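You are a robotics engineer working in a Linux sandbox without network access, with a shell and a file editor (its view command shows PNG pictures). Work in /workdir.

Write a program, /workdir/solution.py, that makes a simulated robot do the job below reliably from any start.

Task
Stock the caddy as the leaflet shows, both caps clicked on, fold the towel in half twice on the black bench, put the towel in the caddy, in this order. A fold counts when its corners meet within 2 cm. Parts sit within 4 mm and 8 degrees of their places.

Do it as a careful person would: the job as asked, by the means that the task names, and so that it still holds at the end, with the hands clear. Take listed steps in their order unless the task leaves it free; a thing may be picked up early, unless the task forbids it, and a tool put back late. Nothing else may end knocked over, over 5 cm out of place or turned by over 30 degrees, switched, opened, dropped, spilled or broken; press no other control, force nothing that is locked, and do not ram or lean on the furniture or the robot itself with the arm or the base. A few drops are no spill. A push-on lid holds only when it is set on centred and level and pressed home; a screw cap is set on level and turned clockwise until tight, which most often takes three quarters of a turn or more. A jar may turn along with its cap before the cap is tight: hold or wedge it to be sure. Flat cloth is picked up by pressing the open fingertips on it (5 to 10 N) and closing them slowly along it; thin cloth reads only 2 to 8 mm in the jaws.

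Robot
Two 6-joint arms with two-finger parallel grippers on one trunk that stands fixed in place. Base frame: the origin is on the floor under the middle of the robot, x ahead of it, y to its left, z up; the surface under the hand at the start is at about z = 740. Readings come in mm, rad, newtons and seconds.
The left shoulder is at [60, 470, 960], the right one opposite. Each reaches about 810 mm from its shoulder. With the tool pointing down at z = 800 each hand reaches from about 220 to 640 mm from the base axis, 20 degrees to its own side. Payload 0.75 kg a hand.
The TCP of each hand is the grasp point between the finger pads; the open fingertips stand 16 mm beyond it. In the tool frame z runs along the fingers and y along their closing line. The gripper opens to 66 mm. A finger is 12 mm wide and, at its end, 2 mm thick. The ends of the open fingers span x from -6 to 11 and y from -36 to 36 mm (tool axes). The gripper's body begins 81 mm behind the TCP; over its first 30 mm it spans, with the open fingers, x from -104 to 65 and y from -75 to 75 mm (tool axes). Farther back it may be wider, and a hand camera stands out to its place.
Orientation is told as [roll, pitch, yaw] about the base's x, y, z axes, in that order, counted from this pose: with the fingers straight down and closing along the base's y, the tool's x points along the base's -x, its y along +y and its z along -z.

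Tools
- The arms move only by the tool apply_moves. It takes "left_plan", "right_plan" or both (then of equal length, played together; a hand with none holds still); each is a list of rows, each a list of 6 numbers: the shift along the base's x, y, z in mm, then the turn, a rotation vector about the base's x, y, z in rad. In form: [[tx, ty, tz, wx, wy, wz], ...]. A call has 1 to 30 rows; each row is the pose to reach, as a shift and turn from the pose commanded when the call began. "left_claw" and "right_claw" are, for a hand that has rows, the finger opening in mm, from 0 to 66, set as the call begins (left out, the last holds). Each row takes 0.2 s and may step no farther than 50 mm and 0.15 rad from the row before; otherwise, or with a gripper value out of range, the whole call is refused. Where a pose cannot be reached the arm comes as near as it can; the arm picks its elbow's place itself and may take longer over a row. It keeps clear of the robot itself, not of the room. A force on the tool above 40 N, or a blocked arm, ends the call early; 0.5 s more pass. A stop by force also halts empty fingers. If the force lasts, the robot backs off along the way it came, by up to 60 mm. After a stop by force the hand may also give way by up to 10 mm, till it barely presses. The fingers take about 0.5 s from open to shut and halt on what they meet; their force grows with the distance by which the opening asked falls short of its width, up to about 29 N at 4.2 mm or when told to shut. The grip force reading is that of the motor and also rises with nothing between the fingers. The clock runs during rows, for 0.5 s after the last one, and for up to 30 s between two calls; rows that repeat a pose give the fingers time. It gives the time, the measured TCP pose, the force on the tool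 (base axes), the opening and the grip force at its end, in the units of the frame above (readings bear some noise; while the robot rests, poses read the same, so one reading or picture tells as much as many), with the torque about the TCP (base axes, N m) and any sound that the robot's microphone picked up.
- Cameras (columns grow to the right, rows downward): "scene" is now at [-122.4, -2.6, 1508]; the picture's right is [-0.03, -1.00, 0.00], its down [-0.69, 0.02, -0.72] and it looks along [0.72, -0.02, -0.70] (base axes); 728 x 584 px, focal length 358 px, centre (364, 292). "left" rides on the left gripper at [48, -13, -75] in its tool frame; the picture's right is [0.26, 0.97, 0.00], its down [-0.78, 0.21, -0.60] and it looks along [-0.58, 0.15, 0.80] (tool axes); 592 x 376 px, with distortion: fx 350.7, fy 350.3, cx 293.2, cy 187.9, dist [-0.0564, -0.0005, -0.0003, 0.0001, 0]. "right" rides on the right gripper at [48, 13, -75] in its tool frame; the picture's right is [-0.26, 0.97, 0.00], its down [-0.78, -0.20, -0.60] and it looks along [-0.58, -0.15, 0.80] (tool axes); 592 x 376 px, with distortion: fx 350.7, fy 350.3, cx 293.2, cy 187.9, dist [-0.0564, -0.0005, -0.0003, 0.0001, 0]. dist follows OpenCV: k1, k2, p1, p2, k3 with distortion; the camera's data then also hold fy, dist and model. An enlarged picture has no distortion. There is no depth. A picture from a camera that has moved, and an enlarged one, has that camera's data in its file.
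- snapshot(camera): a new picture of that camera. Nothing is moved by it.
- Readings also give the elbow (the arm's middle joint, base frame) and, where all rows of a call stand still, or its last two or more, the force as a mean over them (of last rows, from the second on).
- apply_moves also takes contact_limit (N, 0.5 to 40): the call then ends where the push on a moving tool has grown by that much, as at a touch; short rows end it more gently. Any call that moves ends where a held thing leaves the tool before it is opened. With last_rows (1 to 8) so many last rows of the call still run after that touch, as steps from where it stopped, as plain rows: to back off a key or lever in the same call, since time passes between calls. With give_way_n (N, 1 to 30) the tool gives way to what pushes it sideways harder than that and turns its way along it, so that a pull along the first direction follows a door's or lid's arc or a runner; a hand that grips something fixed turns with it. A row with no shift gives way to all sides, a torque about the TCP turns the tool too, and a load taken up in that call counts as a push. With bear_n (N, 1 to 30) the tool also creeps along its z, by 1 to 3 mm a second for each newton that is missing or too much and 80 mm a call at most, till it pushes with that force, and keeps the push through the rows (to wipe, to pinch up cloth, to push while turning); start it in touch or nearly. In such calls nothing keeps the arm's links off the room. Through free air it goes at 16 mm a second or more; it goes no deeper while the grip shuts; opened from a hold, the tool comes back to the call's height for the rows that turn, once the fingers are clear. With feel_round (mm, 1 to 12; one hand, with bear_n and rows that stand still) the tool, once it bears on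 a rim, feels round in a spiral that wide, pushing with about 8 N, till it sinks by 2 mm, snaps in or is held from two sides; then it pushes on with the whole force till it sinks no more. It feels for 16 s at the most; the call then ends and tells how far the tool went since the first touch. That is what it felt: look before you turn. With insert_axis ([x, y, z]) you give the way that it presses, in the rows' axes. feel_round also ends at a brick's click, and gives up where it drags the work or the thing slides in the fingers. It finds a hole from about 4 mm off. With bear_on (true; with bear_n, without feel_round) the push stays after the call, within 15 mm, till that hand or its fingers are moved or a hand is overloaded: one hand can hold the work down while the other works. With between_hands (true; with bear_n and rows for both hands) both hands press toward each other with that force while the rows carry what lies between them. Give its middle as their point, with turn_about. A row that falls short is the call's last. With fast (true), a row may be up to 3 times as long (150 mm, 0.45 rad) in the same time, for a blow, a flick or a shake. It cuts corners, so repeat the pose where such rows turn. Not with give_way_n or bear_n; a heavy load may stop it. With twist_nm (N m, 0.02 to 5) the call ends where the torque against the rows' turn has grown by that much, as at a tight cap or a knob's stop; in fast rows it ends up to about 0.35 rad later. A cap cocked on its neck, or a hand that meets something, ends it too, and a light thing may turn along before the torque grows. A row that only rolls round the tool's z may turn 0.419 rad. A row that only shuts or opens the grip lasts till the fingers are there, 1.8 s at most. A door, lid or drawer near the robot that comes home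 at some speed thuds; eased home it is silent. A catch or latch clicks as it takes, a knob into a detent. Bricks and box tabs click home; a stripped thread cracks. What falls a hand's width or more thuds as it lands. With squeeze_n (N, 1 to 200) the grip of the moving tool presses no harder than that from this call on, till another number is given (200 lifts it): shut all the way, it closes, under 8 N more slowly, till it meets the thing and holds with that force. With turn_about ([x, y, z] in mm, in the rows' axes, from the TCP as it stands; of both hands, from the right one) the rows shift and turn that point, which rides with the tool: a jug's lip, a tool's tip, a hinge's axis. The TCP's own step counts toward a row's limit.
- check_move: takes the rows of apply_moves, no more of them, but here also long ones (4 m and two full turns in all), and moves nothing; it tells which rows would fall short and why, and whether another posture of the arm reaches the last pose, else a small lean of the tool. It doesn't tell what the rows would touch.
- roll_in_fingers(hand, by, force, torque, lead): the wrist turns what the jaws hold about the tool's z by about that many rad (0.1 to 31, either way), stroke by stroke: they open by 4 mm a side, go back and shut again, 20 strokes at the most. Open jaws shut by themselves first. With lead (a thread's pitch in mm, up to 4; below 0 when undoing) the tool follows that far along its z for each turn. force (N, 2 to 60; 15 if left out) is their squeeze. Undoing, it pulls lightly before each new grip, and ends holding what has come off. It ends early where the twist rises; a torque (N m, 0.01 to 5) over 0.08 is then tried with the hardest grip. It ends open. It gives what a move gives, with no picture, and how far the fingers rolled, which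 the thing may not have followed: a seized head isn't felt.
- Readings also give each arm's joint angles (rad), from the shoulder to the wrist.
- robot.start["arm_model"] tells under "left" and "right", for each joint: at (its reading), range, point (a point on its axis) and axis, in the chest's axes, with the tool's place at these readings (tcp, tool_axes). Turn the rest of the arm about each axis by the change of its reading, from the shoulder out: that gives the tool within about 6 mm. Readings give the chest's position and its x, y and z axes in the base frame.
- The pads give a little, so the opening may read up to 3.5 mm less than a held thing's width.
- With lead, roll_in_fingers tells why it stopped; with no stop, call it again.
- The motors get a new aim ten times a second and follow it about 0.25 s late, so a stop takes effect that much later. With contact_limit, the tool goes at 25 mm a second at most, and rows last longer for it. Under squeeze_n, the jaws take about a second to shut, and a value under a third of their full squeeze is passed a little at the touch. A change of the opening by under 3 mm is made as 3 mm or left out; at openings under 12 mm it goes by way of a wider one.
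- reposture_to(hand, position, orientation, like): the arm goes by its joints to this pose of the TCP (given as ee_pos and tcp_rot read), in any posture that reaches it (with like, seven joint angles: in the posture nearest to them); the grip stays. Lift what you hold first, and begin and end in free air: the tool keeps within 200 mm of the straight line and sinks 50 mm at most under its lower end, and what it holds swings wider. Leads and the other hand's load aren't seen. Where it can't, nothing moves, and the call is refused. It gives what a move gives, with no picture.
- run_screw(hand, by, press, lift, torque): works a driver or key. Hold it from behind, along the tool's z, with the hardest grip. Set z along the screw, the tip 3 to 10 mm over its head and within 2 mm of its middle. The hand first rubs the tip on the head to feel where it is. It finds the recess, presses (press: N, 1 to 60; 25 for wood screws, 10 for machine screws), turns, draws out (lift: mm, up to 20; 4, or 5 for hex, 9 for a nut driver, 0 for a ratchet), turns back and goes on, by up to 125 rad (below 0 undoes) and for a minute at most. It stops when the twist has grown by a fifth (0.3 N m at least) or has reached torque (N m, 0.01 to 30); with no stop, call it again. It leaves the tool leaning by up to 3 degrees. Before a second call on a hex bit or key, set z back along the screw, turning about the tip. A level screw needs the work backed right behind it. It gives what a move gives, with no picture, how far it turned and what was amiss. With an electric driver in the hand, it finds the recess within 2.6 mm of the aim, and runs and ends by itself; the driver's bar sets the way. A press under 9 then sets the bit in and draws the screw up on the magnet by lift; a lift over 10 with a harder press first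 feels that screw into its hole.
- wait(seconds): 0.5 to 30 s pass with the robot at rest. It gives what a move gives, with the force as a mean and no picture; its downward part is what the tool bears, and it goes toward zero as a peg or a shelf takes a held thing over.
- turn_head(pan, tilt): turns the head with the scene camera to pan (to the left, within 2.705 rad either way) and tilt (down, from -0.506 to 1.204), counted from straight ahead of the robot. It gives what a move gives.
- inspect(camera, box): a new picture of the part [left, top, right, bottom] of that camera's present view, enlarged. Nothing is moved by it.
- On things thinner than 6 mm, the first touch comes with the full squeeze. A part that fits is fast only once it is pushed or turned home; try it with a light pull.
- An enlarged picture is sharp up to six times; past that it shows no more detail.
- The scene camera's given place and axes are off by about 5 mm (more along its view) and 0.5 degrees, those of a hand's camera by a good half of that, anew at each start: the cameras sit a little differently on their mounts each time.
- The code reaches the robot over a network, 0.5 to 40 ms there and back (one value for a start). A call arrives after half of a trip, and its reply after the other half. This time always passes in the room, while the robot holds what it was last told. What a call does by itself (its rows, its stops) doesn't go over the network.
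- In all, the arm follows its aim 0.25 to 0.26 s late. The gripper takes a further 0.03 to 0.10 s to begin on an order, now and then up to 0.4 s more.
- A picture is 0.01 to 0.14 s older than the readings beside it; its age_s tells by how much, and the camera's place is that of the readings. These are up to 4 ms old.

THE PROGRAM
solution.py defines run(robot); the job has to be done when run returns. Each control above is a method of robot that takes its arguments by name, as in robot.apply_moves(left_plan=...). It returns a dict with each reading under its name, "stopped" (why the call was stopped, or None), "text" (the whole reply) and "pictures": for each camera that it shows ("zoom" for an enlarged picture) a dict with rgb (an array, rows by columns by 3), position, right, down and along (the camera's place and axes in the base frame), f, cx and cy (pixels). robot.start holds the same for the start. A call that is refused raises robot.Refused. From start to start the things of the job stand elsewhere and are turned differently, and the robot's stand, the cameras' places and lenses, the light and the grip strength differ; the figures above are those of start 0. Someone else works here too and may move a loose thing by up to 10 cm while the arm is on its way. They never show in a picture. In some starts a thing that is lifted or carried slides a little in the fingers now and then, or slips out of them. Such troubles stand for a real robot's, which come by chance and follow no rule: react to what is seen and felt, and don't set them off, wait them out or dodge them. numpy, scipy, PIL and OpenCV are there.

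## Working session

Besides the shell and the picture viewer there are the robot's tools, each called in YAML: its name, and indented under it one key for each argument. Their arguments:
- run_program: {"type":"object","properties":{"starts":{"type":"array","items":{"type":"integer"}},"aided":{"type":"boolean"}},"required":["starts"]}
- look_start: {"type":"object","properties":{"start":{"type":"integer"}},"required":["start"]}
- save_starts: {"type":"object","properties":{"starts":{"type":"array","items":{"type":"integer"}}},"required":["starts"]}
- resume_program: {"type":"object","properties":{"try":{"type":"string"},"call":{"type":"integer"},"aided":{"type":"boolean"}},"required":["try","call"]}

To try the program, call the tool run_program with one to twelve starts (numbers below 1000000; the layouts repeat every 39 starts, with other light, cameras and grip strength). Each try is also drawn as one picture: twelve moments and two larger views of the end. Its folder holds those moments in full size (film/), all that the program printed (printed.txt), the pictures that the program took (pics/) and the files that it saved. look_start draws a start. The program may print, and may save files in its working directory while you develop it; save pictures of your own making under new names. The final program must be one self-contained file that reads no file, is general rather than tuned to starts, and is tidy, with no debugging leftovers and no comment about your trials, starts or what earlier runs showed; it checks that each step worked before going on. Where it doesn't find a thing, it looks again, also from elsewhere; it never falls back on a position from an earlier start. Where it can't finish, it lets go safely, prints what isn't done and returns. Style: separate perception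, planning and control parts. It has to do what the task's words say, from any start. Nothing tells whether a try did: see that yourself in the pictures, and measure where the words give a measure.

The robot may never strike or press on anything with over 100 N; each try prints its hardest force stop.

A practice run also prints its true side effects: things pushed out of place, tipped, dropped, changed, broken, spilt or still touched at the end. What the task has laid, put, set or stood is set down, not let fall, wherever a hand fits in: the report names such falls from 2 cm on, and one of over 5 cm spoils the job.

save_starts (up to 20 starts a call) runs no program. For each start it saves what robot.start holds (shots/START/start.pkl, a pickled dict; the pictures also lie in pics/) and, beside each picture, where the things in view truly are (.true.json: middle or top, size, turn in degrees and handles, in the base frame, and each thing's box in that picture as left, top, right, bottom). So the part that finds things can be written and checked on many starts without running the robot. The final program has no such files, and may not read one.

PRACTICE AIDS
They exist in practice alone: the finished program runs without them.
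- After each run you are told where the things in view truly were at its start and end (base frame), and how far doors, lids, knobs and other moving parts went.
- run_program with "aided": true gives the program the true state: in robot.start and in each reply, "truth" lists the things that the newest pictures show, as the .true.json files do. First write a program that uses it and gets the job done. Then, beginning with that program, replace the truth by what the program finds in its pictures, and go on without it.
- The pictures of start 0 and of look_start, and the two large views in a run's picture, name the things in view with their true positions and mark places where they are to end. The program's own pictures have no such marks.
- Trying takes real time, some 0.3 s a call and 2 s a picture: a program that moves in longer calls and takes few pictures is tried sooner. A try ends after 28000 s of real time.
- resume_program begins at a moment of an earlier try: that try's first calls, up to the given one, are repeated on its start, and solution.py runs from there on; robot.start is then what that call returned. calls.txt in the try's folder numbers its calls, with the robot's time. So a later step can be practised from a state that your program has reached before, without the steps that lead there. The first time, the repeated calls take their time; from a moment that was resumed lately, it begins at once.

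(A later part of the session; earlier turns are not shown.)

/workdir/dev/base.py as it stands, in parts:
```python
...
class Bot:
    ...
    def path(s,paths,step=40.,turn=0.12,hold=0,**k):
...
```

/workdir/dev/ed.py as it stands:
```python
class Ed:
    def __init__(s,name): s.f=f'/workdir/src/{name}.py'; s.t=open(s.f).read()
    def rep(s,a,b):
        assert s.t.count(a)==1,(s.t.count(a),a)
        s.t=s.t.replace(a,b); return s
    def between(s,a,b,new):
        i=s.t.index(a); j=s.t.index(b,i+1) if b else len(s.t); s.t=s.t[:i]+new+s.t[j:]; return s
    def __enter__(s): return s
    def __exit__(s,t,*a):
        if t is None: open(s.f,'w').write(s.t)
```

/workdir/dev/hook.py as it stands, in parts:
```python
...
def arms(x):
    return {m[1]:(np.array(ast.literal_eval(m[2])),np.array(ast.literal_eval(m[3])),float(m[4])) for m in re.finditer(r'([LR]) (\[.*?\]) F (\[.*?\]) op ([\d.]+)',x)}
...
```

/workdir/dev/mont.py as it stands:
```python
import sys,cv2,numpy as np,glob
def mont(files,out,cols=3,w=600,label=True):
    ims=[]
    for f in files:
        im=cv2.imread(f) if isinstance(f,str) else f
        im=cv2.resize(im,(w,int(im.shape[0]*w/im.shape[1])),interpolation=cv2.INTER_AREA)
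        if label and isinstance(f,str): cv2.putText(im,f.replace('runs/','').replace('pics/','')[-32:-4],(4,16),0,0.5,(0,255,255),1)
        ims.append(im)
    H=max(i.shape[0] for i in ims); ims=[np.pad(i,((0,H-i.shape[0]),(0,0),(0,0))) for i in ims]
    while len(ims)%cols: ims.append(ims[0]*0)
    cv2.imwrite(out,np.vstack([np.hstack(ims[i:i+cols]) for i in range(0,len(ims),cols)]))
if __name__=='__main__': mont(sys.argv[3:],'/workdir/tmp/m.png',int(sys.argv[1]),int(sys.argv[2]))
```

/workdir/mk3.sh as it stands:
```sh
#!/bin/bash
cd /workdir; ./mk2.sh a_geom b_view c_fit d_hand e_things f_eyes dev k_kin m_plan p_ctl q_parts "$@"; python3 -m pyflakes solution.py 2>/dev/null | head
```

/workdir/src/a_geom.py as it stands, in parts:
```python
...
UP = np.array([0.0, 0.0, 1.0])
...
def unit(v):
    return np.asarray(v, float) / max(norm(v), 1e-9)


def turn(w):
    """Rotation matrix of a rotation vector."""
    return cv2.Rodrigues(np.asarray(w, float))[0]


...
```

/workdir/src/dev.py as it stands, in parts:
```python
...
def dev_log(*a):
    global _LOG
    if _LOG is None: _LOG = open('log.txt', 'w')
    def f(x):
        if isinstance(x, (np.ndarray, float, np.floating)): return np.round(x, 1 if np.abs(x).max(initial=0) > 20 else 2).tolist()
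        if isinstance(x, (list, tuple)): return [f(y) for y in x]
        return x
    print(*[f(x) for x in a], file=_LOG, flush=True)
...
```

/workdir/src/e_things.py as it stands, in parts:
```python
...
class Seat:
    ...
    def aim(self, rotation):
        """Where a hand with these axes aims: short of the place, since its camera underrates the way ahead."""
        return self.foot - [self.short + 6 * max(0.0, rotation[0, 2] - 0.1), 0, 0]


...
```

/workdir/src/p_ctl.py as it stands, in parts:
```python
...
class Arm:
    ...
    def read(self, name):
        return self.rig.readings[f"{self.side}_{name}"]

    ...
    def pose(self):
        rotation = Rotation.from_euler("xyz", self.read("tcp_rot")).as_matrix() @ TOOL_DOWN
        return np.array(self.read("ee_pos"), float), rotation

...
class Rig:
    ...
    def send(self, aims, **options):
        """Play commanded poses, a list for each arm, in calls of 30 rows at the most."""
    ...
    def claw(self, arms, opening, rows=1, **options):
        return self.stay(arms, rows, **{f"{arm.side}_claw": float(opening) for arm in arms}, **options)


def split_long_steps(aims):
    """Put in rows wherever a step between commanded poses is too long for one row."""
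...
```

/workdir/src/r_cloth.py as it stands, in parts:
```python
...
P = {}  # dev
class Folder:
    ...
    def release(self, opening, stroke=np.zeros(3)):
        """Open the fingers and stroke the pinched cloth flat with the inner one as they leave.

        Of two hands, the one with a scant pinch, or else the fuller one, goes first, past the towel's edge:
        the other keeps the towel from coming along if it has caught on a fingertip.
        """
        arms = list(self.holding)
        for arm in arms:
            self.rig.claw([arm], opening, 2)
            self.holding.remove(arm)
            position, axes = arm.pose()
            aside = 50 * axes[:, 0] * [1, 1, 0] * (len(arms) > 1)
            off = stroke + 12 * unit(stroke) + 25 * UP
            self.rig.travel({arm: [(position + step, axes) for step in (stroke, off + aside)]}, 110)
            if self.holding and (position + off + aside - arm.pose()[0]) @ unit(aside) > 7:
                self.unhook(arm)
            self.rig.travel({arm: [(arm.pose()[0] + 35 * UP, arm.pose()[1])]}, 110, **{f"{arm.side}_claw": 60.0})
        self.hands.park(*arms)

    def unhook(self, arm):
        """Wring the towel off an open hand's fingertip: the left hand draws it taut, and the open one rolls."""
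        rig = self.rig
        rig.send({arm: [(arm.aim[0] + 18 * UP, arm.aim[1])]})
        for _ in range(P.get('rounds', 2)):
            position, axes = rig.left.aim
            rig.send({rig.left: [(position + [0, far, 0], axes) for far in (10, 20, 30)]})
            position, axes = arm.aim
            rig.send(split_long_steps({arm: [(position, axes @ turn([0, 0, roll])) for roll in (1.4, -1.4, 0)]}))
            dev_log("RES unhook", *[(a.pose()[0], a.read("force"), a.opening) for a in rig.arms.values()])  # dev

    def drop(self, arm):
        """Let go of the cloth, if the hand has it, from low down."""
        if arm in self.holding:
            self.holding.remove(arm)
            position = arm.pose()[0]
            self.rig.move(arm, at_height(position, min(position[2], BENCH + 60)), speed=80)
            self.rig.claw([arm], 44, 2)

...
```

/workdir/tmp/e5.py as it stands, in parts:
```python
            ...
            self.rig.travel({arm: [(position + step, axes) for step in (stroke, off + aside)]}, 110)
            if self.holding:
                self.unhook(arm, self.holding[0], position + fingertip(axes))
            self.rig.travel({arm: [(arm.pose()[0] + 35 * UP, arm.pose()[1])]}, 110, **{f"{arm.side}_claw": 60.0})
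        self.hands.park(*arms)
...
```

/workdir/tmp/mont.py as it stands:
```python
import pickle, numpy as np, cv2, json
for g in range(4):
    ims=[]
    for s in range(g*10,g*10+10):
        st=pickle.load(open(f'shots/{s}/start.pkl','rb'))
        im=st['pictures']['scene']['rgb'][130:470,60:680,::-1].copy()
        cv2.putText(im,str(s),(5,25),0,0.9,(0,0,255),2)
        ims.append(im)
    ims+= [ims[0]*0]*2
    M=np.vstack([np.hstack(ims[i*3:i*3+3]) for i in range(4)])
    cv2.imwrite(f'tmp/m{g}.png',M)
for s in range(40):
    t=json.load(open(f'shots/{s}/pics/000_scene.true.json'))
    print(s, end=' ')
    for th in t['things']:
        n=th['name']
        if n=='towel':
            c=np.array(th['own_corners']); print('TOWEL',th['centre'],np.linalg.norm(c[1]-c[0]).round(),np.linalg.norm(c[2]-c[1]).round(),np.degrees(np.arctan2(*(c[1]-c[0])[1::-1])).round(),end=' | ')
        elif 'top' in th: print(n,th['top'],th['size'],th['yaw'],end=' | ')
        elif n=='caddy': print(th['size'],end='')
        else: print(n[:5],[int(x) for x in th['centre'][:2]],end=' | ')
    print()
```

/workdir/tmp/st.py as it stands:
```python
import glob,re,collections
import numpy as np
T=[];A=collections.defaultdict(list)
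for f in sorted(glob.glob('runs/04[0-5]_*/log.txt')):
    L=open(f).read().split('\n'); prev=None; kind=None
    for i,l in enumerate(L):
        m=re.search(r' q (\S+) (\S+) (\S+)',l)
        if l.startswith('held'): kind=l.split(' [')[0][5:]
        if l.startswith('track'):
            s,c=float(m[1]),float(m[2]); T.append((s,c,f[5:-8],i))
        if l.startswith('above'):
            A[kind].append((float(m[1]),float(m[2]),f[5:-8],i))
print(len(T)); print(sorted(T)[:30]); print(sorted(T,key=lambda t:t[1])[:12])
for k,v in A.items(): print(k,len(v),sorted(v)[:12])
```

```bash
cd /workdir && python3 - <<'P'
import sys; sys.path.insert(0,'dev')
from ed import Ed
with Ed('r_cloth') as e:
    e.rep("""            if self.holding and (position + off + aside - arm.pose()[0]) @ unit(aside) > 7:
                self.unhook(arm)
""","""            if self.holding:
                self.unhook(arm, span)
""")
    e.rep("""        arms = list(self.holding)
        for arm in arms:
            self.rig.claw([arm], opening, 2)
""","""        arms, span = list(self.holding), self.span()
        for arm in arms:
            self.rig.claw([arm], opening, 2)
""")
    s=e.t if hasattr(e,'t') else None
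import re
t=open('src/r_cloth.py').read()
a=t.index("    def unhook(self"); b=t.index("    def drop(self")
t=t[:a]+'''    def span(self):
        """How far the left hand is to the left of the right one."""
        return self.rig.left.pose()[0][1] - self.rig.right.pose()[0][1]

    def unhook(self, arm, span):
        """While the towel keeps the hands from parting, the left one draws it taut and the open one wrings it off."""
        rig = self.rig
        for attempt in range(P.get('rounds', 4)):
            if self.span() - span > 42 + 20 * attempt:
                return
            if attempt == 0:
                rig.send({arm: [(arm.aim[0] + 18 * UP, arm.aim[1])]})
            position, axes = rig.left.aim
            rig.send({rig.left: [(position + [0, far, 0], axes) for far in (10, 20, 30)]})
            position, axes = arm.aim
            rig.send(split_long_steps({arm: [(position, axes @ turn([0, 0, roll])) for roll in (1.4, -1.4, 0)]}))
            dev_log("RES unhook", *[(a.pose()[0], a.read("force"), a.opening) for a in rig.arms.values()])  # dev

'''+t[b:]
open('src/r_cloth.py','w').write(t)
P
rm -rf /tmp/var_k; ./mk3.sh r_cloth x_v s_job x_hk2
```

```text
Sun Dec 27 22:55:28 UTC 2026
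```

resume_program:
  try: "054_start1"
  call: 106
  aided: true

```text
start 1: the program ran to its end; ended at 191 s after 18 calls; force stops 0; side effects: none; picture: runs/112_start1/film.png
truly, at the start (base frame, mm): round brush middle [244.0, 275.0, 768.0], turned 168.0 degrees; red tape roll middle [540.0, 407.0, 749.0], turned -113.0 degrees; blue tape roll middle [335.0, 242.0, 749.0], turned -109.0 degrees; waste bag roll middle [310.0, 405.0, 770.0], turned 28.0 degrees; peg cap middle [614.0, 235.0, 748.0], turned -56.0 degrees; peg cap middle [620.0, 350.0, 748.0], turned 21.0 degrees; towel middle [419.0, -24.0, 743.0], its own corners [[274.0, 190.0, 743.0], [261.0, -212.0, 743.0], [557.0, -231.0, 743.0], [571.0, 170.0, 743.0]], 100% lying open; black bench top [514.0, -30.0, 740.0], turned 0.0 degrees; caddy top [360.0, -375.0, 744.0], turned -90.0 degrees; caddy middle [398.0, -375.0, 790.0], turned -90.0 degrees
truly, at the end (base frame, mm): round brush middle [244.0, 275.0, 768.0], turned 168.0 degrees; red tape roll middle [407.0, 513.0, 749.0], turned -115.0 degrees; blue tape roll middle [464.0, 516.0, 749.0], turned -109.0 degrees; waste bag roll middle [345.0, 513.0, 770.0], turned 29.0 degrees; peg cap middle [614.0, 235.0, 748.0], turned -56.0 degrees; peg cap middle [620.0, 350.0, 748.0], turned 21.0 degrees; towel middle [438.0, -6.0, 745.0], its own corners [[312.0, 198.0, 743.0], [320.0, -202.0, 743.0], [547.0, -215.0, 743.0], [565.0, 183.0, 743.0]], 85% lying open; black bench top [514.0, -30.0, 740.0], turned 0.0 degrees; caddy top [360.0, -375.0, 744.0], turned -90.0 degrees; caddy middle [398.0, -375.0, 790.0], turned -90.0 degrees; leaflet middle [713.0, -358.0, 873.0], turned -93.0 degrees
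```

```bash
cd /workdir && for d in $(ls -d runs/112_*); do echo $d; head -28 $d/log.txt | tail -24| cut -c1-200; done
```

```text
runs/112_start1
VARIANT 0
RES
 # 2 159.3 apply L [435.4, 145.1, 770.7] F [-3.4, 4.2, 2.6] op 3.6 R [441.1, -197.3, 770.4] F [-2.0, -1.3, 2.4] op 6.9  
 # 3 161.0 apply R [441.2, -197.0, 770.3] F [2.3, 2.0, -0.3] op 54.3 {'right_claw': 54.0} 
 # 4 162.6 apply R [433.4, -227.8, 798.8] F [7.1, 11.0, -4.5] op 54.0  
 # 5 163.3 apply R [430.8, -229.2, 813.9] F [1.6, 8.9, -5.3] op 54.0  
 # 6 164.4 apply L [435.2, 174.5, 764.4] F [6.2, -3.4, -3.2] op 3.6  
 # 7 170.9 apply R [438.1, -246.9, 815.5] F [-0.8, 0.6, -2.1] op 54.3  
 # 8 174.0 apply R [442.3, -246.7, 816.3] F [8.0, 4.2, -2.5] op 54.3  
RES unhook [[433.9, 175.3, 764.2], [4.5, -2.5, -2.1], 3.6] [[442.3, -246.7, 816.3], [8.0, 4.2, -2.5], 54.3]
 # 9 175.4 apply R [443.4, -245.8, 857.3] F [-0.8, 0.1, -5.2] op 60.3 {'right_claw': 60.0} 
 # 10 176.7 apply L [434.0, 175.3, 764.3] F [4.3, -4.4, -2.1] op 53.7 {'left_claw': 54.0} 
 # 11 178.2 apply L [439.6, 221.5, 797.2] F [7.8, -5.0, -3.4] op 53.7  
 # 12 179.5 apply L [442.8, 219.4, 839.3] F [0.8, -0.3, -4.8] op 59.7 {'left_claw': 60.0} 
 # 13 184.1 apply R [342.6, -477.3, 1039.9] F [0.3, 0.8, -4.4] op 60.3  
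 # 14 184.8 repos R [343.8, -481.4, 1037.0] F [6.6, 1.2, 2.7] op 60.3 {'hand': 'right'} 
 # 15 189.8 apply L [343.4, 476.4, 1039.6] F [0.8, 0.0, -2.3] op 59.7  
 # 16 190.5 repos L [343.9, 481.5, 1037.8] F [2.9, -1.9, 4.1] op 59.7 {'hand': 'left'} 
PICF 18
```

resume_program:
  try: "054_start1"
  call: 106
  aided: true

```text
start 1: the program ran to its end; ended at 211 s after 24 calls; force stops 0; side effects: none; picture: runs/113_start1/film.png
truly, at the start (base frame, mm): round brush middle [244.0, 275.0, 768.0], turned 168.0 degrees; red tape roll middle [540.0, 407.0, 749.0], turned -113.0 degrees; blue tape roll middle [335.0, 242.0, 749.0], turned -109.0 degrees; waste bag roll middle [310.0, 405.0, 770.0], turned 28.0 degrees; peg cap middle [614.0, 235.0, 748.0], turned -56.0 degrees; peg cap middle [620.0, 350.0, 748.0], turned 21.0 degrees; towel middle [419.0, -24.0, 743.0], its own corners [[274.0, 190.0, 743.0], [261.0, -212.0, 743.0], [557.0, -231.0, 743.0], [571.0, 170.0, 743.0]], 100% lying open; black bench top [514.0, -30.0, 740.0], turned 0.0 degrees; caddy top [360.0, -375.0, 744.0], turned -90.0 degrees; caddy middle [398.0, -375.0, 790.0], turned -90.0 degrees
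truly, at the end (base frame, mm): round brush middle [244.0, 275.0, 768.0], turned 168.0 degrees; red tape roll middle [407.0, 513.0, 749.0], turned -115.0 degrees; blue tape roll middle [464.0, 516.0, 749.0], turned -109.0 degrees; waste bag roll middle [345.0, 513.0, 770.0], turned 29.0 degrees; peg cap middle [614.0, 235.0, 748.0], turned -56.0 degrees; peg cap middle [620.0, 350.0, 748.0], turned 21.0 degrees; towel middle [410.0, 54.0, 748.0], its own corners [[319.0, 255.0, 743.0], [323.0, -142.0, 746.0], [422.0, -154.0, 743.0], [565.0, 217.0, 743.0]], 67% lying open; black bench top [514.0, -30.0, 740.0], turned 0.0 degrees; caddy top [360.0, -375.0, 744.0], turned -90.0 degrees; caddy middle [398.0, -375.0, 790.0], turned -90.0 degrees; leaflet middle [713.0, -358.0, 873.0], turned -93.0 degrees
```

resume_program:
  try: "054_start1"
  call: 106
  aided: true

```text
start 1: the program ran to its end; ended at 191 s after 18 calls; force stops 0; side effects: none; picture: runs/114_start1/film.png
truly, at the start (base frame, mm): round brush middle [244.0, 275.0, 768.0], turned 168.0 degrees; red tape roll middle [540.0, 407.0, 749.0], turned -113.0 degrees; blue tape roll middle [335.0, 242.0, 749.0], turned -109.0 degrees; waste bag roll middle [310.0, 405.0, 770.0], turned 28.0 degrees; peg cap middle [614.0, 235.0, 748.0], turned -56.0 degrees; peg cap middle [620.0, 350.0, 748.0], turned 21.0 degrees; towel middle [419.0, -24.0, 743.0], its own corners [[274.0, 190.0, 743.0], [261.0, -212.0, 743.0], [557.0, -231.0, 743.0], [571.0, 170.0, 743.0]], 100% lying open; black bench top [514.0, -30.0, 740.0], turned 0.0 degrees; caddy top [360.0, -375.0, 744.0], turned -90.0 degrees; caddy middle [398.0, -375.0, 790.0], turned -90.0 degrees
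truly, at the end (base frame, mm): round brush middle [244.0, 275.0, 768.0], turned 168.0 degrees; red tape roll middle [407.0, 513.0, 749.0], turned -115.0 degrees; blue tape roll middle [464.0, 516.0, 749.0], turned -109.0 degrees; waste bag roll middle [345.0, 513.0, 770.0], turned 29.0 degrees; peg cap middle [614.0, 235.0, 748.0], turned -56.0 degrees; peg cap middle [620.0, 350.0, 748.0], turned 21.0 degrees; towel middle [438.0, -6.0, 745.0], its own corners [[312.0, 198.0, 743.0], [320.0, -202.0, 743.0], [547.0, -215.0, 743.0], [565.0, 183.0, 743.0]], 85% lying open; black bench top [514.0, -30.0, 740.0], turned 0.0 degrees; caddy top [360.0, -375.0, 744.0], turned -90.0 degrees; caddy middle [398.0, -375.0, 790.0], turned -90.0 degrees; leaflet middle [713.0, -358.0, 873.0], turned -93.0 degrees
```

```bash
cd /workdir && for d in $(ls -d runs/11[34]_*); do echo $d; grep -E "unhook|stopped" $d/log.txt | cut -c1-230; done
```

```text
runs/113_start1
RES unhook [[425.8, 154.6, 771.2], [0.5, -9.1, 0.4], 3.6] [[432.4, -224.1, 818.2], [5.0, 13.1, -3.4], 54.3]
RES unhook [[423.4, 174.2, 773.8], [0.3, -13.3, 0.1], 3.9] [[426.9, -212.1, 819.9], [2.4, 18.0, -4.2], 54.3]
RES unhook [[436.2, 232.6, 772.6], [0.4, 0.8, 1.3], 3.6] [[443.2, -246.1, 818.9], [6.2, 4.0, -0.4], 54.3]
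runs/114_start1
RES unhook [[433.9, 175.3, 764.2], [4.5, -2.5, -2.1], 3.6] [[442.7, -245.6, 817.0], [7.1, 3.8, -2.0], 54.3]
```

```bash
cd /workdir && python3 - <<'P'
import sys; sys.path.insert(0,'dev')
from ed import Ed
with Ed('r_cloth') as e:
    e.rep("range(P.get('rounds', 4))","range(4)")
    e.rep("""            self.misses, self.bunches = self.misses + missed, self.bunches + bunched
""","""            self.misses, self.bunches, self.smoothings = self.misses + missed, self.bunches + bunched, 0
""")
with Ed('s_job') as e:
    e.rep("range(setbacks + 5)","range(setbacks + 8)")
P
rm -rf /tmp/var_k; ./mk3.sh r_cloth x_v s_job x_k; cat dev/r2.sh dev/st.py | head -40
```

```text
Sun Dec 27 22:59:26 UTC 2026
#!/bin/bash
cd /workdir; for r in runs/$1_*; do echo -n "$(basename $r | sed 's/.*start//'): "; grep -h "^RES" $r/log.txt | grep -v "stocked\|undone 0\|RES is\|^RES $\|RES sh\|RES op\|RES W" | sed 's/RES //; s/ sl .*//' | tr '\n' '|' | sed 's/\.0\b//g; s/, /,/g; s/a move was cut short (stopped in row//g'; echo; done
import sys,re,glob,ast,numpy as np
np.set_printoptions(linewidth=200,suppress=True,precision=2)
def load(runs):
    rows=[]
    for r in sorted(sum([glob.glob(f'/workdir/runs/{n}_*') for n in runs],[])):
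        try: L=open(r+'/log.txt').read().split('\n')
        except: continue
        d=dict(r=r.split('/')[-1].replace('start',''),L=L)
        for i,l in enumerate(L):
            if l.startswith('RES F1'): d['F1']=np.array([ast.literal_eval(x) for x in re.findall(r'\[.*?\]',l)]); d['iF1']=i
            m=re.match(r'RES ([2W3]) (\d+) (.*)',l)
            if m: d[m[1]]=np.array(ast.literal_eval(m[3])); d['s'+m[1]]=int(m[2]); d['i'+m[1]]=i
            if l.startswith('VARIANT'): d['v']=int(l.split()[1])
        rows.append(d)
    return rows
if __name__=='__main__':
    for d in sorted([d for d in load(sys.argv[1:]) if '3' in d and 'W' in d and d['s2']<27],key=lambda d:d['W'][0,1]):
        S=d['L'][d['iW']:d['i3']]; op=[l.split()[-1] for l in S if l.startswith('RES op')]; pr=[l[8:] for l in S if l.startswith('pressed')]
        print(f"{d['r']:9s} v{d.get('v')}",d['s2'],d['sW'],d['s3'],'2',d['2'].ravel().astype(int),'W-2',(d['W']-d['2']).ravel().astype(int),'3-W',(d['3']-d['W']).ravel().astype(int),op[-1],pr[-1])
```

run_program:
  starts: [1,9,15,18,27,37,6,12,29,32,48,66]
  aided: true

```text
start 1: the program ran to its end; ended at 208 s after 132 calls; force stops 0; side effects: none; picture: runs/115_start1/film.png
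truly, at the start (base frame, mm): round brush middle [244.0, 275.0, 768.0], turned 168.0 degrees; red tape roll middle [540.0, 407.0, 749.0], turned -113.0 degrees; blue tape roll middle [335.0, 242.0, 749.0], turned -109.0 degrees; waste bag roll middle [310.0, 405.0, 770.0], turned 28.0 degrees; peg cap middle [614.0, 235.0, 748.0], turned -56.0 degrees; peg cap middle [620.0, 350.0, 748.0], turned 21.0 degrees; towel middle [419.0, -24.0, 743.0], its own corners [[274.0, 190.0, 743.0], [261.0, -212.0, 743.0], [557.0, -231.0, 743.0], [571.0, 170.0, 743.0]], 100% lying open; black bench top [514.0, -30.0, 740.0], turned 0.0 degrees; caddy top [360.0, -375.0, 744.0], turned -90.0 degrees; caddy middle [398.0, -375.0, 790.0], turned -90.0 degrees
truly, at the end (base frame, mm): round brush middle [244.0, 275.0, 768.0], turned 168.0 degrees; red tape roll middle [408.0, 514.0, 749.0], turned -113.0 degrees; blue tape roll middle [464.0, 516.0, 749.0], turned -115.0 degrees; waste bag roll middle [339.0, 514.0, 770.0], turned 28.0 degrees; peg cap middle [614.0, 235.0, 748.0], turned -56.0 degrees; peg cap middle [620.0, 350.0, 748.0], turned 21.0 degrees; towel middle [353.0, -394.0, 760.0], its own corners [[282.0, -311.0, 766.0], [281.0, -307.0, 747.0], [277.0, -298.0, 752.0], [278.0, -303.0, 760.0]], 26% lying open; black bench top [514.0, -30.0, 740.0], turned 0.0 degrees; caddy top [360.0, -375.0, 744.0], turned -90.0 degrees; caddy middle [397.0, -375.0, 790.0], turned -90.0 degrees; leaflet middle [713.0, -358.0, 873.0], turned -93.0 degrees

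start 9: the program ran to its end; ended at 200 s after 129 calls; force stops 0; side effects: none; picture: runs/115_start9/film.png
truly, at the start (base frame, mm): round brush middle [609.0, 299.0, 768.0], turned 67.0 degrees; red tape roll middle [354.0, 438.0, 749.0], turned -143.0 degrees; blue tape roll middle [387.0, 243.0, 749.0], turned 163.0 degrees; waste bag roll middle [280.0, 439.0, 770.0], turned -11.0 degrees; peg cap middle [248.0, 339.0, 748.0], turned 49.0 degrees; peg cap middle [434.0, 389.0, 748.0], turned -149.0 degrees; towel middle [452.0, -9.0, 743.0], its own corners [[294.0, 196.0, 743.0], [305.0, -206.0, 743.0], [602.0, -208.0, 743.0], [591.0, 194.0, 743.0]], 100% lying open; black bench top [514.0, -30.0, 740.0], turned 0.0 degrees; caddy top [360.0, -375.0, 744.0], turned -90.0 degrees; caddy middle [398.0, -375.0, 790.0], turned -90.0 degrees
truly, at the end (base frame, mm): round brush middle [609.0, 299.0, 768.0], turned 67.0 degrees; red tape roll middle [354.0, 438.0, 749.0], turned -143.0 degrees; blue tape roll middle [345.0, 516.0, 749.0], turned 163.0 degrees; waste bag roll middle [280.0, 439.0, 770.0], turned -11.0 degrees; peg cap middle [248.0, 339.0, 748.0], turned 49.0 degrees; peg cap middle [407.0, 514.0, 748.0], turned -149.0 degrees; towel middle [337.0, -399.0, 761.0], its own corners [[273.0, -309.0, 768.0], [273.0, -299.0, 747.0], [272.0, -302.0, 753.0], [270.0, -305.0, 760.0]], 24% lying open; black bench top [514.0, -30.0, 740.0], turned 0.0 degrees; caddy top [360.0, -375.0, 744.0], turned -90.0 degrees; caddy middle [397.0, -375.0, 790.0], turned -90.0 degrees

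start 15: the program ran to its end; ended at 208 s after 125 calls; force stops 0; side effects: none; picture: runs/115_start15/film.png
truly, at the start (base frame, mm): round brush middle [697.0, 350.0, 768.0], turned -23.0 degrees; red tape roll middle [594.0, 323.0, 749.0], turned 7.0 degrees; blue tape roll middle [426.0, 238.0, 749.0], turned -90.0 degrees; waste bag roll middle [565.0, 233.0, 770.0], turned -97.0 degrees; peg cap middle [333.0, 224.0, 748.0], turned 162.0 degrees; peg cap middle [680.0, 186.0, 748.0], turned -170.0 degrees; towel middle [467.0, -38.0, 743.0], its own corners [[307.0, 166.0, 743.0], [321.0, -236.0, 743.0], [618.0, -236.0, 743.0], [604.0, 166.0, 743.0]], 100% lying open; black bench top [614.0, -30.0, 740.0], turned 0.0 degrees; caddy top [460.0, -375.0, 744.0], turned -90.0 degrees; caddy middle [498.0, -375.0, 790.0], turned -90.0 degrees
truly, at the end (base frame, mm): round brush middle [697.0, 350.0, 768.0], turned -23.0 degrees; red tape roll middle [594.0, 323.0, 749.0], turned 7.0 degrees; blue tape roll middle [405.0, 515.0, 749.0], turned -90.0 degrees; waste bag roll middle [351.0, 509.0, 770.0], turned -86.0 degrees; peg cap middle [463.0, 514.0, 748.0], turned 163.0 degrees; peg cap middle [680.0, 186.0, 748.0], turned -170.0 degrees; towel middle [442.0, -398.0, 760.0], its own corners [[359.0, -321.0, 766.0], [363.0, -319.0, 747.0], [362.0, -314.0, 752.0], [356.0, -313.0, 759.0]], 25% lying open; black bench top [614.0, -30.0, 740.0], turned 0.0 degrees; caddy top [460.0, -375.0, 744.0], turned -90.0 degrees; caddy middle [497.0, -375.0, 790.0], turned -90.0 degrees

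start 18: the program ran to its end; ended at 210 s after 129 calls; force stops 0; side effects: none; picture: runs/115_start18/film.png
truly, at the start (base frame, mm): round brush middle [349.0, 470.0, 768.0], turned -139.0 degrees; red tape roll middle [593.0, 269.0, 749.0], turned 174.0 degrees; blue tape roll middle [245.0, 227.0, 749.0], turned 11.0 degrees; waste bag roll middle [318.0, 216.0, 770.0], turned 42.0 degrees; peg cap middle [566.0, 190.0, 748.0], turned -123.0 degrees; peg cap middle [321.0, 313.0, 748.0], turned -5.0 degrees; towel middle [389.0, -21.0, 743.0], its own corners [[237.0, 188.0, 743.0], [238.0, -215.0, 743.0], [535.0, -224.0, 743.0], [534.0, 179.0, 743.0]], 100% lying open; black bench top [514.0, -30.0, 740.0], turned 0.0 degrees; caddy top [360.0, -375.0, 744.0], turned -90.0 degrees; caddy middle [398.0, -375.0, 790.0], turned -90.0 degrees; leaflet middle [721.0, -337.0, 873.0], turned -91.0 degrees
truly, at the end (base frame, mm): round brush middle [349.0, 455.0, 768.0], turned -144.0 degrees; red tape roll middle [593.0, 269.0, 749.0], turned 174.0 degrees; blue tape roll middle [245.0, 227.0, 749.0], turned 11.0 degrees; waste bag roll middle [350.0, 517.0, 770.0], turned 41.0 degrees; peg cap middle [410.0, 517.0, 748.0], turned -122.0 degrees; peg cap middle [467.0, 518.0, 748.0], turned -2.0 degrees; towel middle [333.0, -387.0, 758.0], its own corners [[262.0, -303.0, 765.0], [257.0, -299.0, 747.0], [258.0, -291.0, 752.0], [261.0, -293.0, 759.0]], 26% lying open; black bench top [514.0, -30.0, 740.0], turned 0.0 degrees; caddy top [360.0, -375.0, 744.0], turned -90.0 degrees; caddy middle [397.0, -375.0, 790.0], turned -90.0 degrees; leaflet middle [721.0, -337.0, 873.0], turned -91.0 degrees

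start 27: the program ran to its end; ended at 209 s after 133 calls; force stops 0; side effects: none; picture: runs/115_start27/film.png
truly, at the start (base frame, mm): round brush middle [417.0, 453.0, 768.0], turned -120.0 degrees; red tape roll middle [681.0, 152.0, 749.0], turned -125.0 degrees; blue tape roll middle [342.0, 334.0, 749.0], turned 35.0 degrees; waste bag roll middle [481.0, 223.0, 770.0], turned -109.0 degrees; peg cap middle [618.0, 357.0, 748.0], turned 127.0 degrees; peg cap middle [593.0, 235.0, 748.0], turned -39.0 degrees; towel middle [470.0, -26.0, 743.0], its own corners [[329.0, 191.0, 743.0], [309.0, -211.0, 743.0], [605.0, -236.0, 743.0], [625.0, 166.0, 743.0]], 100% lying open; black bench top [614.0, -30.0, 740.0], turned 0.0 degrees; caddy top [460.0, -375.0, 744.0], turned -90.0 degrees
truly, at the end (base frame, mm): round brush middle [416.0, 440.0, 768.0], turned -118.0 degrees; red tape roll middle [681.0, 152.0, 749.0], turned -125.0 degrees; blue tape roll middle [466.0, 514.0, 749.0], turned 14.0 degrees; waste bag roll middle [344.0, 515.0, 770.0], turned -110.0 degrees; peg cap middle [618.0, 357.0, 748.0], turned 127.0 degrees; peg cap middle [593.0, 235.0, 748.0], turned -39.0 degrees; towel middle [438.0, -387.0, 758.0], its own corners [[366.0, -305.0, 768.0], [362.0, -303.0, 747.0], [359.0, -291.0, 751.0], [359.0, -299.0, 760.0]], 26% lying open; black bench top [614.0, -30.0, 740.0], turned 0.0 degrees; caddy top [460.0, -375.0, 744.0], turned -90.0 degrees; caddy middle [497.0, -375.0, 790.0], turned -90.0 degrees

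start 37: the program ran to its end; ended at 216 s after 136 calls; force stops 0; side effects: none; picture: runs/115_start37/film.png
truly, at the start (base frame, mm): round brush middle [358.0, 423.0, 768.0], turned 113.0 degrees; red tape roll middle [572.0, 416.0, 749.0], turned 31.0 degrees; blue tape roll middle [478.0, 237.0, 749.0], turned -101.0 degrees; waste bag roll middle [501.0, 487.0, 770.0], turned -97.0 degrees; peg cap middle [356.0, 302.0, 748.0], turned 112.0 degrees; peg cap middle [563.0, 286.0, 748.0], turned -41.0 degrees; towel middle [516.0, -44.0, 743.0], its own corners [[365.0, 166.0, 743.0], [363.0, -236.0, 743.0], [660.0, -247.0, 743.0], [662.0, 154.0, 743.0]], 100% lying open; black bench top [614.0, -30.0, 740.0], turned 0.0 degrees; caddy top [460.0, -375.0, 744.0], turned -90.0 degrees; caddy middle [498.0, -375.0, 790.0], turned -90.0 degrees
truly, at the end (base frame, mm): round brush middle [345.0, 512.0, 768.0], turned 113.0 degrees; red tape roll middle [572.0, 416.0, 749.0], turned 31.0 degrees; blue tape roll middle [405.0, 514.0, 749.0], turned -101.0 degrees; waste bag roll middle [471.0, 474.0, 756.0], turned -62.0 degrees; peg cap middle [463.0, 513.0, 748.0], turned 112.0 degrees; peg cap middle [531.0, 513.0, 748.0], turned -32.0 degrees; towel middle [450.0, -389.0, 758.0], its own corners [[375.0, -305.0, 765.0], [381.0, -299.0, 747.0], [381.0, -291.0, 752.0], [372.0, -299.0, 758.0]], 27% lying open; black bench top [614.0, -30.0, 740.0], turned 0.0 degrees; caddy top [460.0, -375.0, 744.0], turned -90.0 degrees; caddy middle [497.0, -375.0, 790.0], turned -90.0 degrees

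start 6: the program ran to its end; ended at 207 s after 129 calls; force stops 0; side effects: none; picture: runs/115_start6/film.png
truly, at the start (base frame, mm): round brush middle [699.0, 375.0, 768.0], turned -165.0 degrees; red tape roll middle [469.0, 461.0, 749.0], turned -81.0 degrees; blue tape roll middle [371.0, 435.0, 749.0], turned -178.0 degrees; waste bag roll middle [388.0, 283.0, 770.0], turned -157.0 degrees; peg cap middle [521.0, 365.0, 748.0], turned -179.0 degrees; peg cap middle [519.0, 273.0, 748.0], turned -126.0 degrees; towel middle [546.0, 5.0, 743.0], its own corners [[395.0, 214.0, 743.0], [394.0, -188.0, 743.0], [691.0, -198.0, 743.0], [691.0, 204.0, 743.0]], 100% lying open; black bench top [664.0, -30.0, 740.0], turned 0.0 degrees; caddy top [510.0, -375.0, 744.0], turned -90.0 degrees
truly, at the end (base frame, mm): round brush middle [699.0, 375.0, 768.0], turned -165.0 degrees; red tape roll middle [469.0, 452.0, 749.0], turned -82.0 degrees; blue tape roll middle [371.0, 435.0, 749.0], turned -178.0 degrees; waste bag roll middle [346.0, 517.0, 770.0], turned -156.0 degrees; peg cap middle [408.0, 516.0, 748.0], turned 178.0 degrees; peg cap middle [468.0, 517.0, 748.0], turned -125.0 degrees; towel middle [504.0, -387.0, 758.0], its own corners [[435.0, -300.0, 766.0], [433.0, -295.0, 747.0], [431.0, -288.0, 752.0], [432.0, -293.0, 759.0]], 26% lying open; black bench top [664.0, -30.0, 740.0], turned 0.0 degrees; caddy top [510.0, -375.0, 744.0], turned -90.0 degrees; caddy middle [548.0, -375.0, 790.0], turned -90.0 degrees

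start 12: the program ran to its end; ended at 236 s after 144 calls; force stops 0; side effects: none; picture: runs/115_start12/film.png
truly, at the start (base frame, mm): round brush middle [458.0, 405.0, 768.0], turned 3.0 degrees; red tape roll middle [364.0, 427.0, 749.0], turned -58.0 degrees; blue tape roll middle [367.0, 337.0, 749.0], turned -120.0 degrees; waste bag roll middle [699.0, 206.0, 770.0], turned 132.0 degrees; peg cap middle [619.0, 348.0, 748.0], turned -80.0 degrees; peg cap middle [559.0, 253.0, 748.0], turned -177.0 degrees; towel middle [540.0, -32.0, 743.0], its own corners [[376.0, 168.0, 743.0], [398.0, -233.0, 743.0], [695.0, -226.0, 743.0], [673.0, 175.0, 743.0]], 100% lying open; black bench top [614.0, -30.0, 740.0], turned 0.0 degrees; caddy top [460.0, -375.0, 744.0], turned -90.0 degrees; caddy middle [498.0, -375.0, 790.0], turned -90.0 degrees
truly, at the end (base frame, mm): round brush middle [347.0, 516.0, 768.0], turned 3.0 degrees; red tape roll middle [407.0, 516.0, 749.0], turned -58.0 degrees; blue tape roll middle [584.0, 520.0, 749.0], turned -119.0 degrees; waste bag roll middle [699.0, 206.0, 770.0], turned 132.0 degrees; peg cap middle [619.0, 348.0, 748.0], turned -80.0 degrees; peg cap middle [529.0, 518.0, 748.0], turned -173.0 degrees; towel middle [443.0, -390.0, 758.0], its own corners [[373.0, -308.0, 767.0], [370.0, -299.0, 747.0], [370.0, -293.0, 752.0], [368.0, -299.0, 760.0]], 26% lying open; black bench top [614.0, -30.0, 740.0], turned 0.0 degrees; caddy top [460.0, -375.0, 744.0], turned -90.0 degrees; caddy middle [497.0, -375.0, 790.0], turned -90.0 degrees

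start 29: the program ran to its end; ended at 205 s after 131 calls; force stops 0; side effects: none; picture: runs/115_start29/film.png
truly, at the start (base frame, mm): round brush middle [705.0, 365.0, 768.0], turned -7.0 degrees; red tape roll middle [392.0, 317.0, 749.0], turned -15.0 degrees; blue tape roll middle [491.0, 342.0, 749.0], turned 130.0 degrees; waste bag roll middle [706.0, 205.0, 770.0], turned 45.0 degrees; peg cap middle [445.0, 459.0, 748.0], turned -48.0 degrees; peg cap middle [409.0, 246.0, 748.0], turned 16.0 degrees; towel middle [528.0, -31.0, 743.0], its own corners [[379.0, 180.0, 743.0], [374.0, -222.0, 743.0], [670.0, -236.0, 743.0], [676.0, 166.0, 743.0]], 100% lying open; black bench top [664.0, -30.0, 740.0], turned 0.0 degrees; caddy top [510.0, -375.0, 744.0], turned -90.0 degrees
truly, at the end (base frame, mm): round brush middle [705.0, 365.0, 768.0], turned -7.0 degrees; red tape roll middle [346.0, 515.0, 749.0], turned -15.0 degrees; blue tape roll middle [407.0, 516.0, 749.0], turned 130.0 degrees; waste bag roll middle [706.0, 205.0, 770.0], turned 45.0 degrees; peg cap middle [445.0, 459.0, 748.0], turned -48.0 degrees; peg cap middle [464.0, 516.0, 748.0], turned 16.0 degrees; towel middle [511.0, -389.0, 758.0], its own corners [[437.0, -313.0, 767.0], [431.0, -318.0, 747.0], [429.0, -305.0, 751.0], [428.0, -288.0, 755.0]], 26% lying open; black bench top [664.0, -30.0, 740.0], turned 0.0 degrees; caddy top [510.0, -375.0, 744.0], turned -90.0 degrees; caddy middle [547.0, -375.0, 790.0], turned -90.0 degrees

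start 32: the program ran to its end; ended at 245 s after 152 calls; force stops 0; side effects: none; picture: runs/115_start32/film.png
truly, at the start (base frame, mm): round brush middle [355.0, 300.0, 768.0], turned -177.0 degrees; red tape roll middle [240.0, 232.0, 749.0], turned 104.0 degrees; blue tape roll middle [441.0, 380.0, 749.0], turned 118.0 degrees; waste bag roll middle [404.0, 223.0, 770.0], turned 135.0 degrees; peg cap middle [359.0, 405.0, 748.0], turned -56.0 degrees; peg cap middle [583.0, 207.0, 748.0], turned -145.0 degrees; towel middle [393.0, -95.0, 743.0], its own corners [[240.0, 113.0, 743.0], [242.0, -289.0, 743.0], [539.0, -297.0, 743.0], [537.0, 105.0, 743.0]], 100% lying open; black bench top [514.0, -80.0, 740.0], turned 0.0 degrees; caddy top [360.0, -425.0, 744.0], turned -90.0 degrees; caddy middle [398.0, -425.0, 790.0], turned -90.0 degrees
truly, at the end (base frame, mm): round brush middle [408.0, 516.0, 768.0], turned -177.0 degrees; red tape roll middle [240.0, 232.0, 749.0], turned 104.0 degrees; blue tape roll middle [643.0, 513.0, 749.0], turned 119.0 degrees; waste bag roll middle [348.0, 517.0, 770.0], turned 136.0 degrees; peg cap middle [523.0, 516.0, 748.0], turned -56.0 degrees; peg cap middle [583.0, 207.0, 748.0], turned -145.0 degrees; towel middle [356.0, -428.0, 757.0], its own corners [[283.0, -346.0, 767.0], [276.0, -356.0, 747.0], [269.0, -339.0, 747.0], [277.0, -341.0, 758.0]], 27% lying open; black bench top [514.0, -80.0, 740.0], turned 0.0 degrees; caddy top [360.0, -425.0, 744.0], turned -90.0 degrees; caddy middle [397.0, -425.0, 790.0], turned -90.0 degrees

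start 48: the program ran to its end; ended at 202 s after 134 calls; force stops 0; side effects: none; picture: runs/115_start48/film.png
truly, at the start (base frame, mm): round brush middle [609.0, 299.0, 768.0], turned 67.0 degrees; red tape roll middle [354.0, 438.0, 749.0], turned -143.0 degrees; blue tape roll middle [387.0, 243.0, 749.0], turned 163.0 degrees; waste bag roll middle [280.0, 439.0, 770.0], turned -11.0 degrees; peg cap middle [248.0, 339.0, 748.0], turned 49.0 degrees; peg cap middle [434.0, 389.0, 748.0], turned -149.0 degrees; towel middle [452.0, -9.0, 743.0], its own corners [[294.0, 196.0, 743.0], [305.0, -206.0, 743.0], [602.0, -208.0, 743.0], [591.0, 194.0, 743.0]], 100% lying open; black bench top [514.0, -30.0, 740.0], turned 0.0 degrees; caddy top [360.0, -375.0, 744.0], turned -90.0 degrees; caddy middle [398.0, -375.0, 790.0], turned -90.0 degrees; leaflet middle [714.0, -281.0, 873.0], turned -88.0 degrees
truly, at the end (base frame, mm): round brush middle [609.0, 299.0, 768.0], turned 67.0 degrees; red tape roll middle [354.0, 438.0, 749.0], turned -143.0 degrees; blue tape roll middle [344.0, 515.0, 749.0], turned 163.0 degrees; waste bag roll middle [280.0, 439.0, 770.0], turned -11.0 degrees; peg cap middle [248.0, 339.0, 748.0], turned 49.0 degrees; peg cap middle [467.0, 517.0, 748.0], turned -132.0 degrees; towel middle [338.0, -392.0, 759.0], its own corners [[262.0, -311.0, 766.0], [263.0, -303.0, 747.0], [264.0, -297.0, 752.0], [260.0, -305.0, 760.0]], 25% lying open; black bench top [514.0, -30.0, 740.0], turned 0.0 degrees; caddy top [360.0, -375.0, 744.0], turned -90.0 degrees; caddy middle [397.0, -375.0, 790.0], turned -90.0 degrees

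start 66: the program ran to its end; ended at 194 s after 123 calls; force stops 0; side effects: none; picture: runs/115_start66/film.png
truly, at the start (base frame, mm): round brush middle [417.0, 453.0, 768.0], turned -120.0 degrees; red tape roll middle [681.0, 152.0, 749.0], turned -125.0 degrees; blue tape roll middle [342.0, 334.0, 749.0], turned 35.0 degrees; waste bag roll middle [481.0, 223.0, 770.0], turned -109.0 degrees; peg cap middle [618.0, 357.0, 748.0], turned 127.0 degrees; peg cap middle [593.0, 235.0, 748.0], turned -39.0 degrees; towel middle [470.0, -26.0, 743.0], its own corners [[329.0, 191.0, 743.0], [309.0, -211.0, 743.0], [605.0, -236.0, 743.0], [625.0, 166.0, 743.0]], 100% lying open; black bench top [614.0, -30.0, 740.0], turned 0.0 degrees; caddy top [460.0, -375.0, 744.0], turned -90.0 degrees
truly, at the end (base frame, mm): round brush middle [417.0, 439.0, 768.0], turned -117.0 degrees; red tape roll middle [681.0, 152.0, 749.0], turned -125.0 degrees; blue tape roll middle [405.0, 515.0, 749.0], turned 31.0 degrees; waste bag roll middle [345.0, 514.0, 770.0], turned -110.0 degrees; peg cap middle [618.0, 357.0, 748.0], turned 127.0 degrees; peg cap middle [593.0, 235.0, 748.0], turned -39.0 degrees; towel middle [441.0, -385.0, 758.0], its own corners [[374.0, -302.0, 766.0], [368.0, -295.0, 747.0], [365.0, -289.0, 752.0], [366.0, -293.0, 760.0]], 26% lying open; black bench top [614.0, -30.0, 740.0], turned 0.0 degrees; caddy top [460.0, -375.0, 744.0], turned -90.0 degrees; caddy middle [497.0, -375.0, 790.0], turned -90.0 degrees
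```

```bash
cd /workdir && for d in runs/115_*; do echo "$(basename $d) $(grep -E '^RES (F1|2|W|3|FAIL|unhook|op)' $d/log.txt | sed 's/RES //; s/\.0//g' | tr '\n' '|' | cut -c1-330)"; done
```

```text
115_start1 op 5.4 4.2|F1 [8, -13] [5, -11]|op 6.3|2 17 [[-2, 5], [4, -11], [1, -7]]|W 19 [[3, 8], [3, -11], [2, -7]]|op 9.6|3 14 [[-1, 4], [4, -9], [3, -4]]|
115_start12 op 5.9 4.1|F1 [9, -14] [-4, -14]|op 5.9|2 15 [[-7, 1], [-3, -13], [-1, -11]]|W 17 [[-4, 4], [-6, -13], [-2, -10]]|op 8.9|3 15 [[-3, 9], [0, -6], [2, 0]]|
115_start15 op 4.4 4.4|F1 [8, -14] [-1, -11]|op 6.4|2 13 [[0, -2], [-2, -12], [4, -12]]|W 14 [[3, 1], [-5, -11], [2, -12]]|op 9.2|3 9 [[4, 2], [1, -5], [7, -6]]|
115_start18 op 4.3 4.3|F1 [6, -9] [1, -9]|op 6.2|2 16 [[-11, 2], [1, -9], [-6, -9]]|W 17 [[-3, 8], [-1, -9], [-6, -8]]|op 9|3 13 [[-5, 4], [-1, -8], [-4, -6]]|
115_start27 op 4 4|F1 [9, -13] [4, -12]|op 6.3|2 15 [[-5, 1], [4, -11], [2, -10]]|W 16 [[-1, 4], [1, -12], [1, -10]]|op 8.6|3 16 [[-4, 2], [3, -12], [3, -4]]|
115_start29 op 6.1 5.9|F1 [10, -14] [-1, -13]|op 6.2|2 31 [[-19, 0], [0, -12], [-6, -28]]|W 30 [[-15, 2], [-3, -12], [-9, -27]]|op 10.9|3 30 [[-6, -5], [2, -13], [3, -30]]|
115_start32 op 4 4.4|F1 [9, -14] [5, -14]|op 6.4|2 26 [[-18, -1], [5, -14], [-8, -13]]|W 24 [[-11, 5], [3, -14], [-8, -10]]|op 8.8|3 18 [[-7, -10], [7, -17], [-1, -15]]|
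115_start37 op 4.2 4.2|F1 [3, -11] [3, -11]|op 6.4|2 17 [[10, 5], [3, -11], [11, -6]]|W 21 [[14, 6], [1, -11], [11, -7]]|op 9.9|3 15 [[6, 6], [0, -8], [9, 0]]|
115_start48 op 3.7 4|F1 [5, -15] [-3, -9]|op 6.6|2 14 [[-4, 6], [-4, -8], [-1, -4]]|W 16 [[-0, 7], [-4, -8], [1, -4]]|op 9.4|3 14 [[1, 8], [-1, -6], [3, 2]]|
115_start6 op 4.5 4.2|F1 [5, -10] [4, -10]|op 6.4|2 16 [[-2, 5], [4, -10], [2, -7]]|W 18 [[2, 8], [1, -10], [1, -7]]|op 10.6|3 13 [[-2, 5], [2, -7], [1, -2]]|
115_start66 op 4.8 4.1|F1 [9, -12] [2, -10]|op 6.1|2 22 [[-13, 6], [2, -10], [-3, -8]]|W 19 [[-7, 7], [1, -10], [-1, -8]]|op 9.5|3 16 [[-6, 7], [3, -6], [2, -2]]|
115_start9 op 4.2 4.6|F1 [6, -11] [4, -10]|op 6.5|2 14 [[0, 3], [4, -10], [5, -8]]|W 17 [[4, 6], [3, -11], [5, -8]]|op 13.3|3 10 [[-0, 10], [1, 3], [3, 6]]|
```

```bash
cd /workdir && grep -n -E "^PIC|^edge|^pressed|^towel|^RES" runs/115_start29/log.txt | sed -n 8,24p | cut -c1-250; ls runs/115_start29/p | grep png | tr '\n' ' '
```

```text
45:edge right [517.9, -233.0, 746.0] d -2.1
52:pressed [0.57, -1.15, -5.1] [-1.21, -1.09, -2.6]
56:RES op 6.1 5.9
69:towel [476.2, 165.2, 752.0] 412.7 158.1 0.48 corners [403.9, 364.9] [391.6, -34.3] [528.3, -40.4] [548.9, 357.5] true [[535.0, 370.0, 743.0], [526.0, -31.0, 743.0], [525.0, -44.0, 746.0], [545.0, 356.0, 749.0]]
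70:RES is 413 158
71:RES F1 [10.0, -14.0] [-1.0, -13.0]
72:PIC1 65
74:towel [476.2, 165.2, 752.0] 412.7 158.1 0.48 corners [403.9, 364.9] [391.6, -34.3] [528.3, -40.4] [548.9, 357.5] true [[535.0, 370.0, 743.0], [526.0, -31.0, 743.0], [525.0, -44.0, 746.0], [545.0, 356.0, 749.0]]
79:edge left [460.7, -42.7, 752.0] d 2.99
82:edge left [483.6, 363.7, 752.0] d 0.4
87:pressed [-0.28, 0.63, -6.51]
91:RES op 6.2
101:towel [477.1, 77.8, 764.0] 217.1 169.1 0.25 corners [398.7, 178.6] [386.4, -16.1] [537.5, -34.0] [563.7, 161.2] true [[513.0, -8.0, 764.0], [532.0, -8.0, 743.0], [532.0, -20.0, 747.0], [526.0, -36.0, 751.0]]
102:RES is 217 169
103:PIC2 91
104:RES 2 31 [[-19.0, 0.0], [0.0, -12.0], [-6.0, -28.0]]
106:towel [477.1, 78.0, 764.0] 217.2 168.7 0.25 corners [399.7, 179.2] [386.4, -16.1] [537.5, -34.0] [563.7, 161.2] true [[513.0, -8.0, 764.0], [532.0, -8.0, 743.0], [532.0, -20.0, 747.0], [526.0, -36.0, 751.0]]
001_scene.png 004_scene.png 020_scene.png 023_zoom.png 024_zoom.png 026_left.png 029_right.png 031_zoom.png 032_zoom.png 033_zoom.png 034_zoom.png 035_zoom.png 037_left.png 038_right.png 042_left.png 043_right.png 064_zoom.png 065_zoom.png 066_zoom.png 067_zoom.png 068_zoom.png 072_left.png 074_left.png 082_zoom.png 090_zoom.png 091_zoom.png 092_zoom.png 093_zoom.png 094_zoom.png 104_zoom.png 105_zoom.png 106_zoom.png 107_zoom.png 108_zoom.png 112_right.png 130_zoom.png 131_zoom.png 
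```

```bash
cd /workdir && p=runs/115_start29/p; python3 dev/mont.py 3 520 $p/065_zoom.png $p/074_left.png $p/082_zoom.png $p/091_zoom.png runs/115_start6/p/$(grep PIC2 runs/115_start6/log.txt | awk '{printf "%03d",$2}')_zoom.png $p/131_zoom.png
```

```text
(no output)
```

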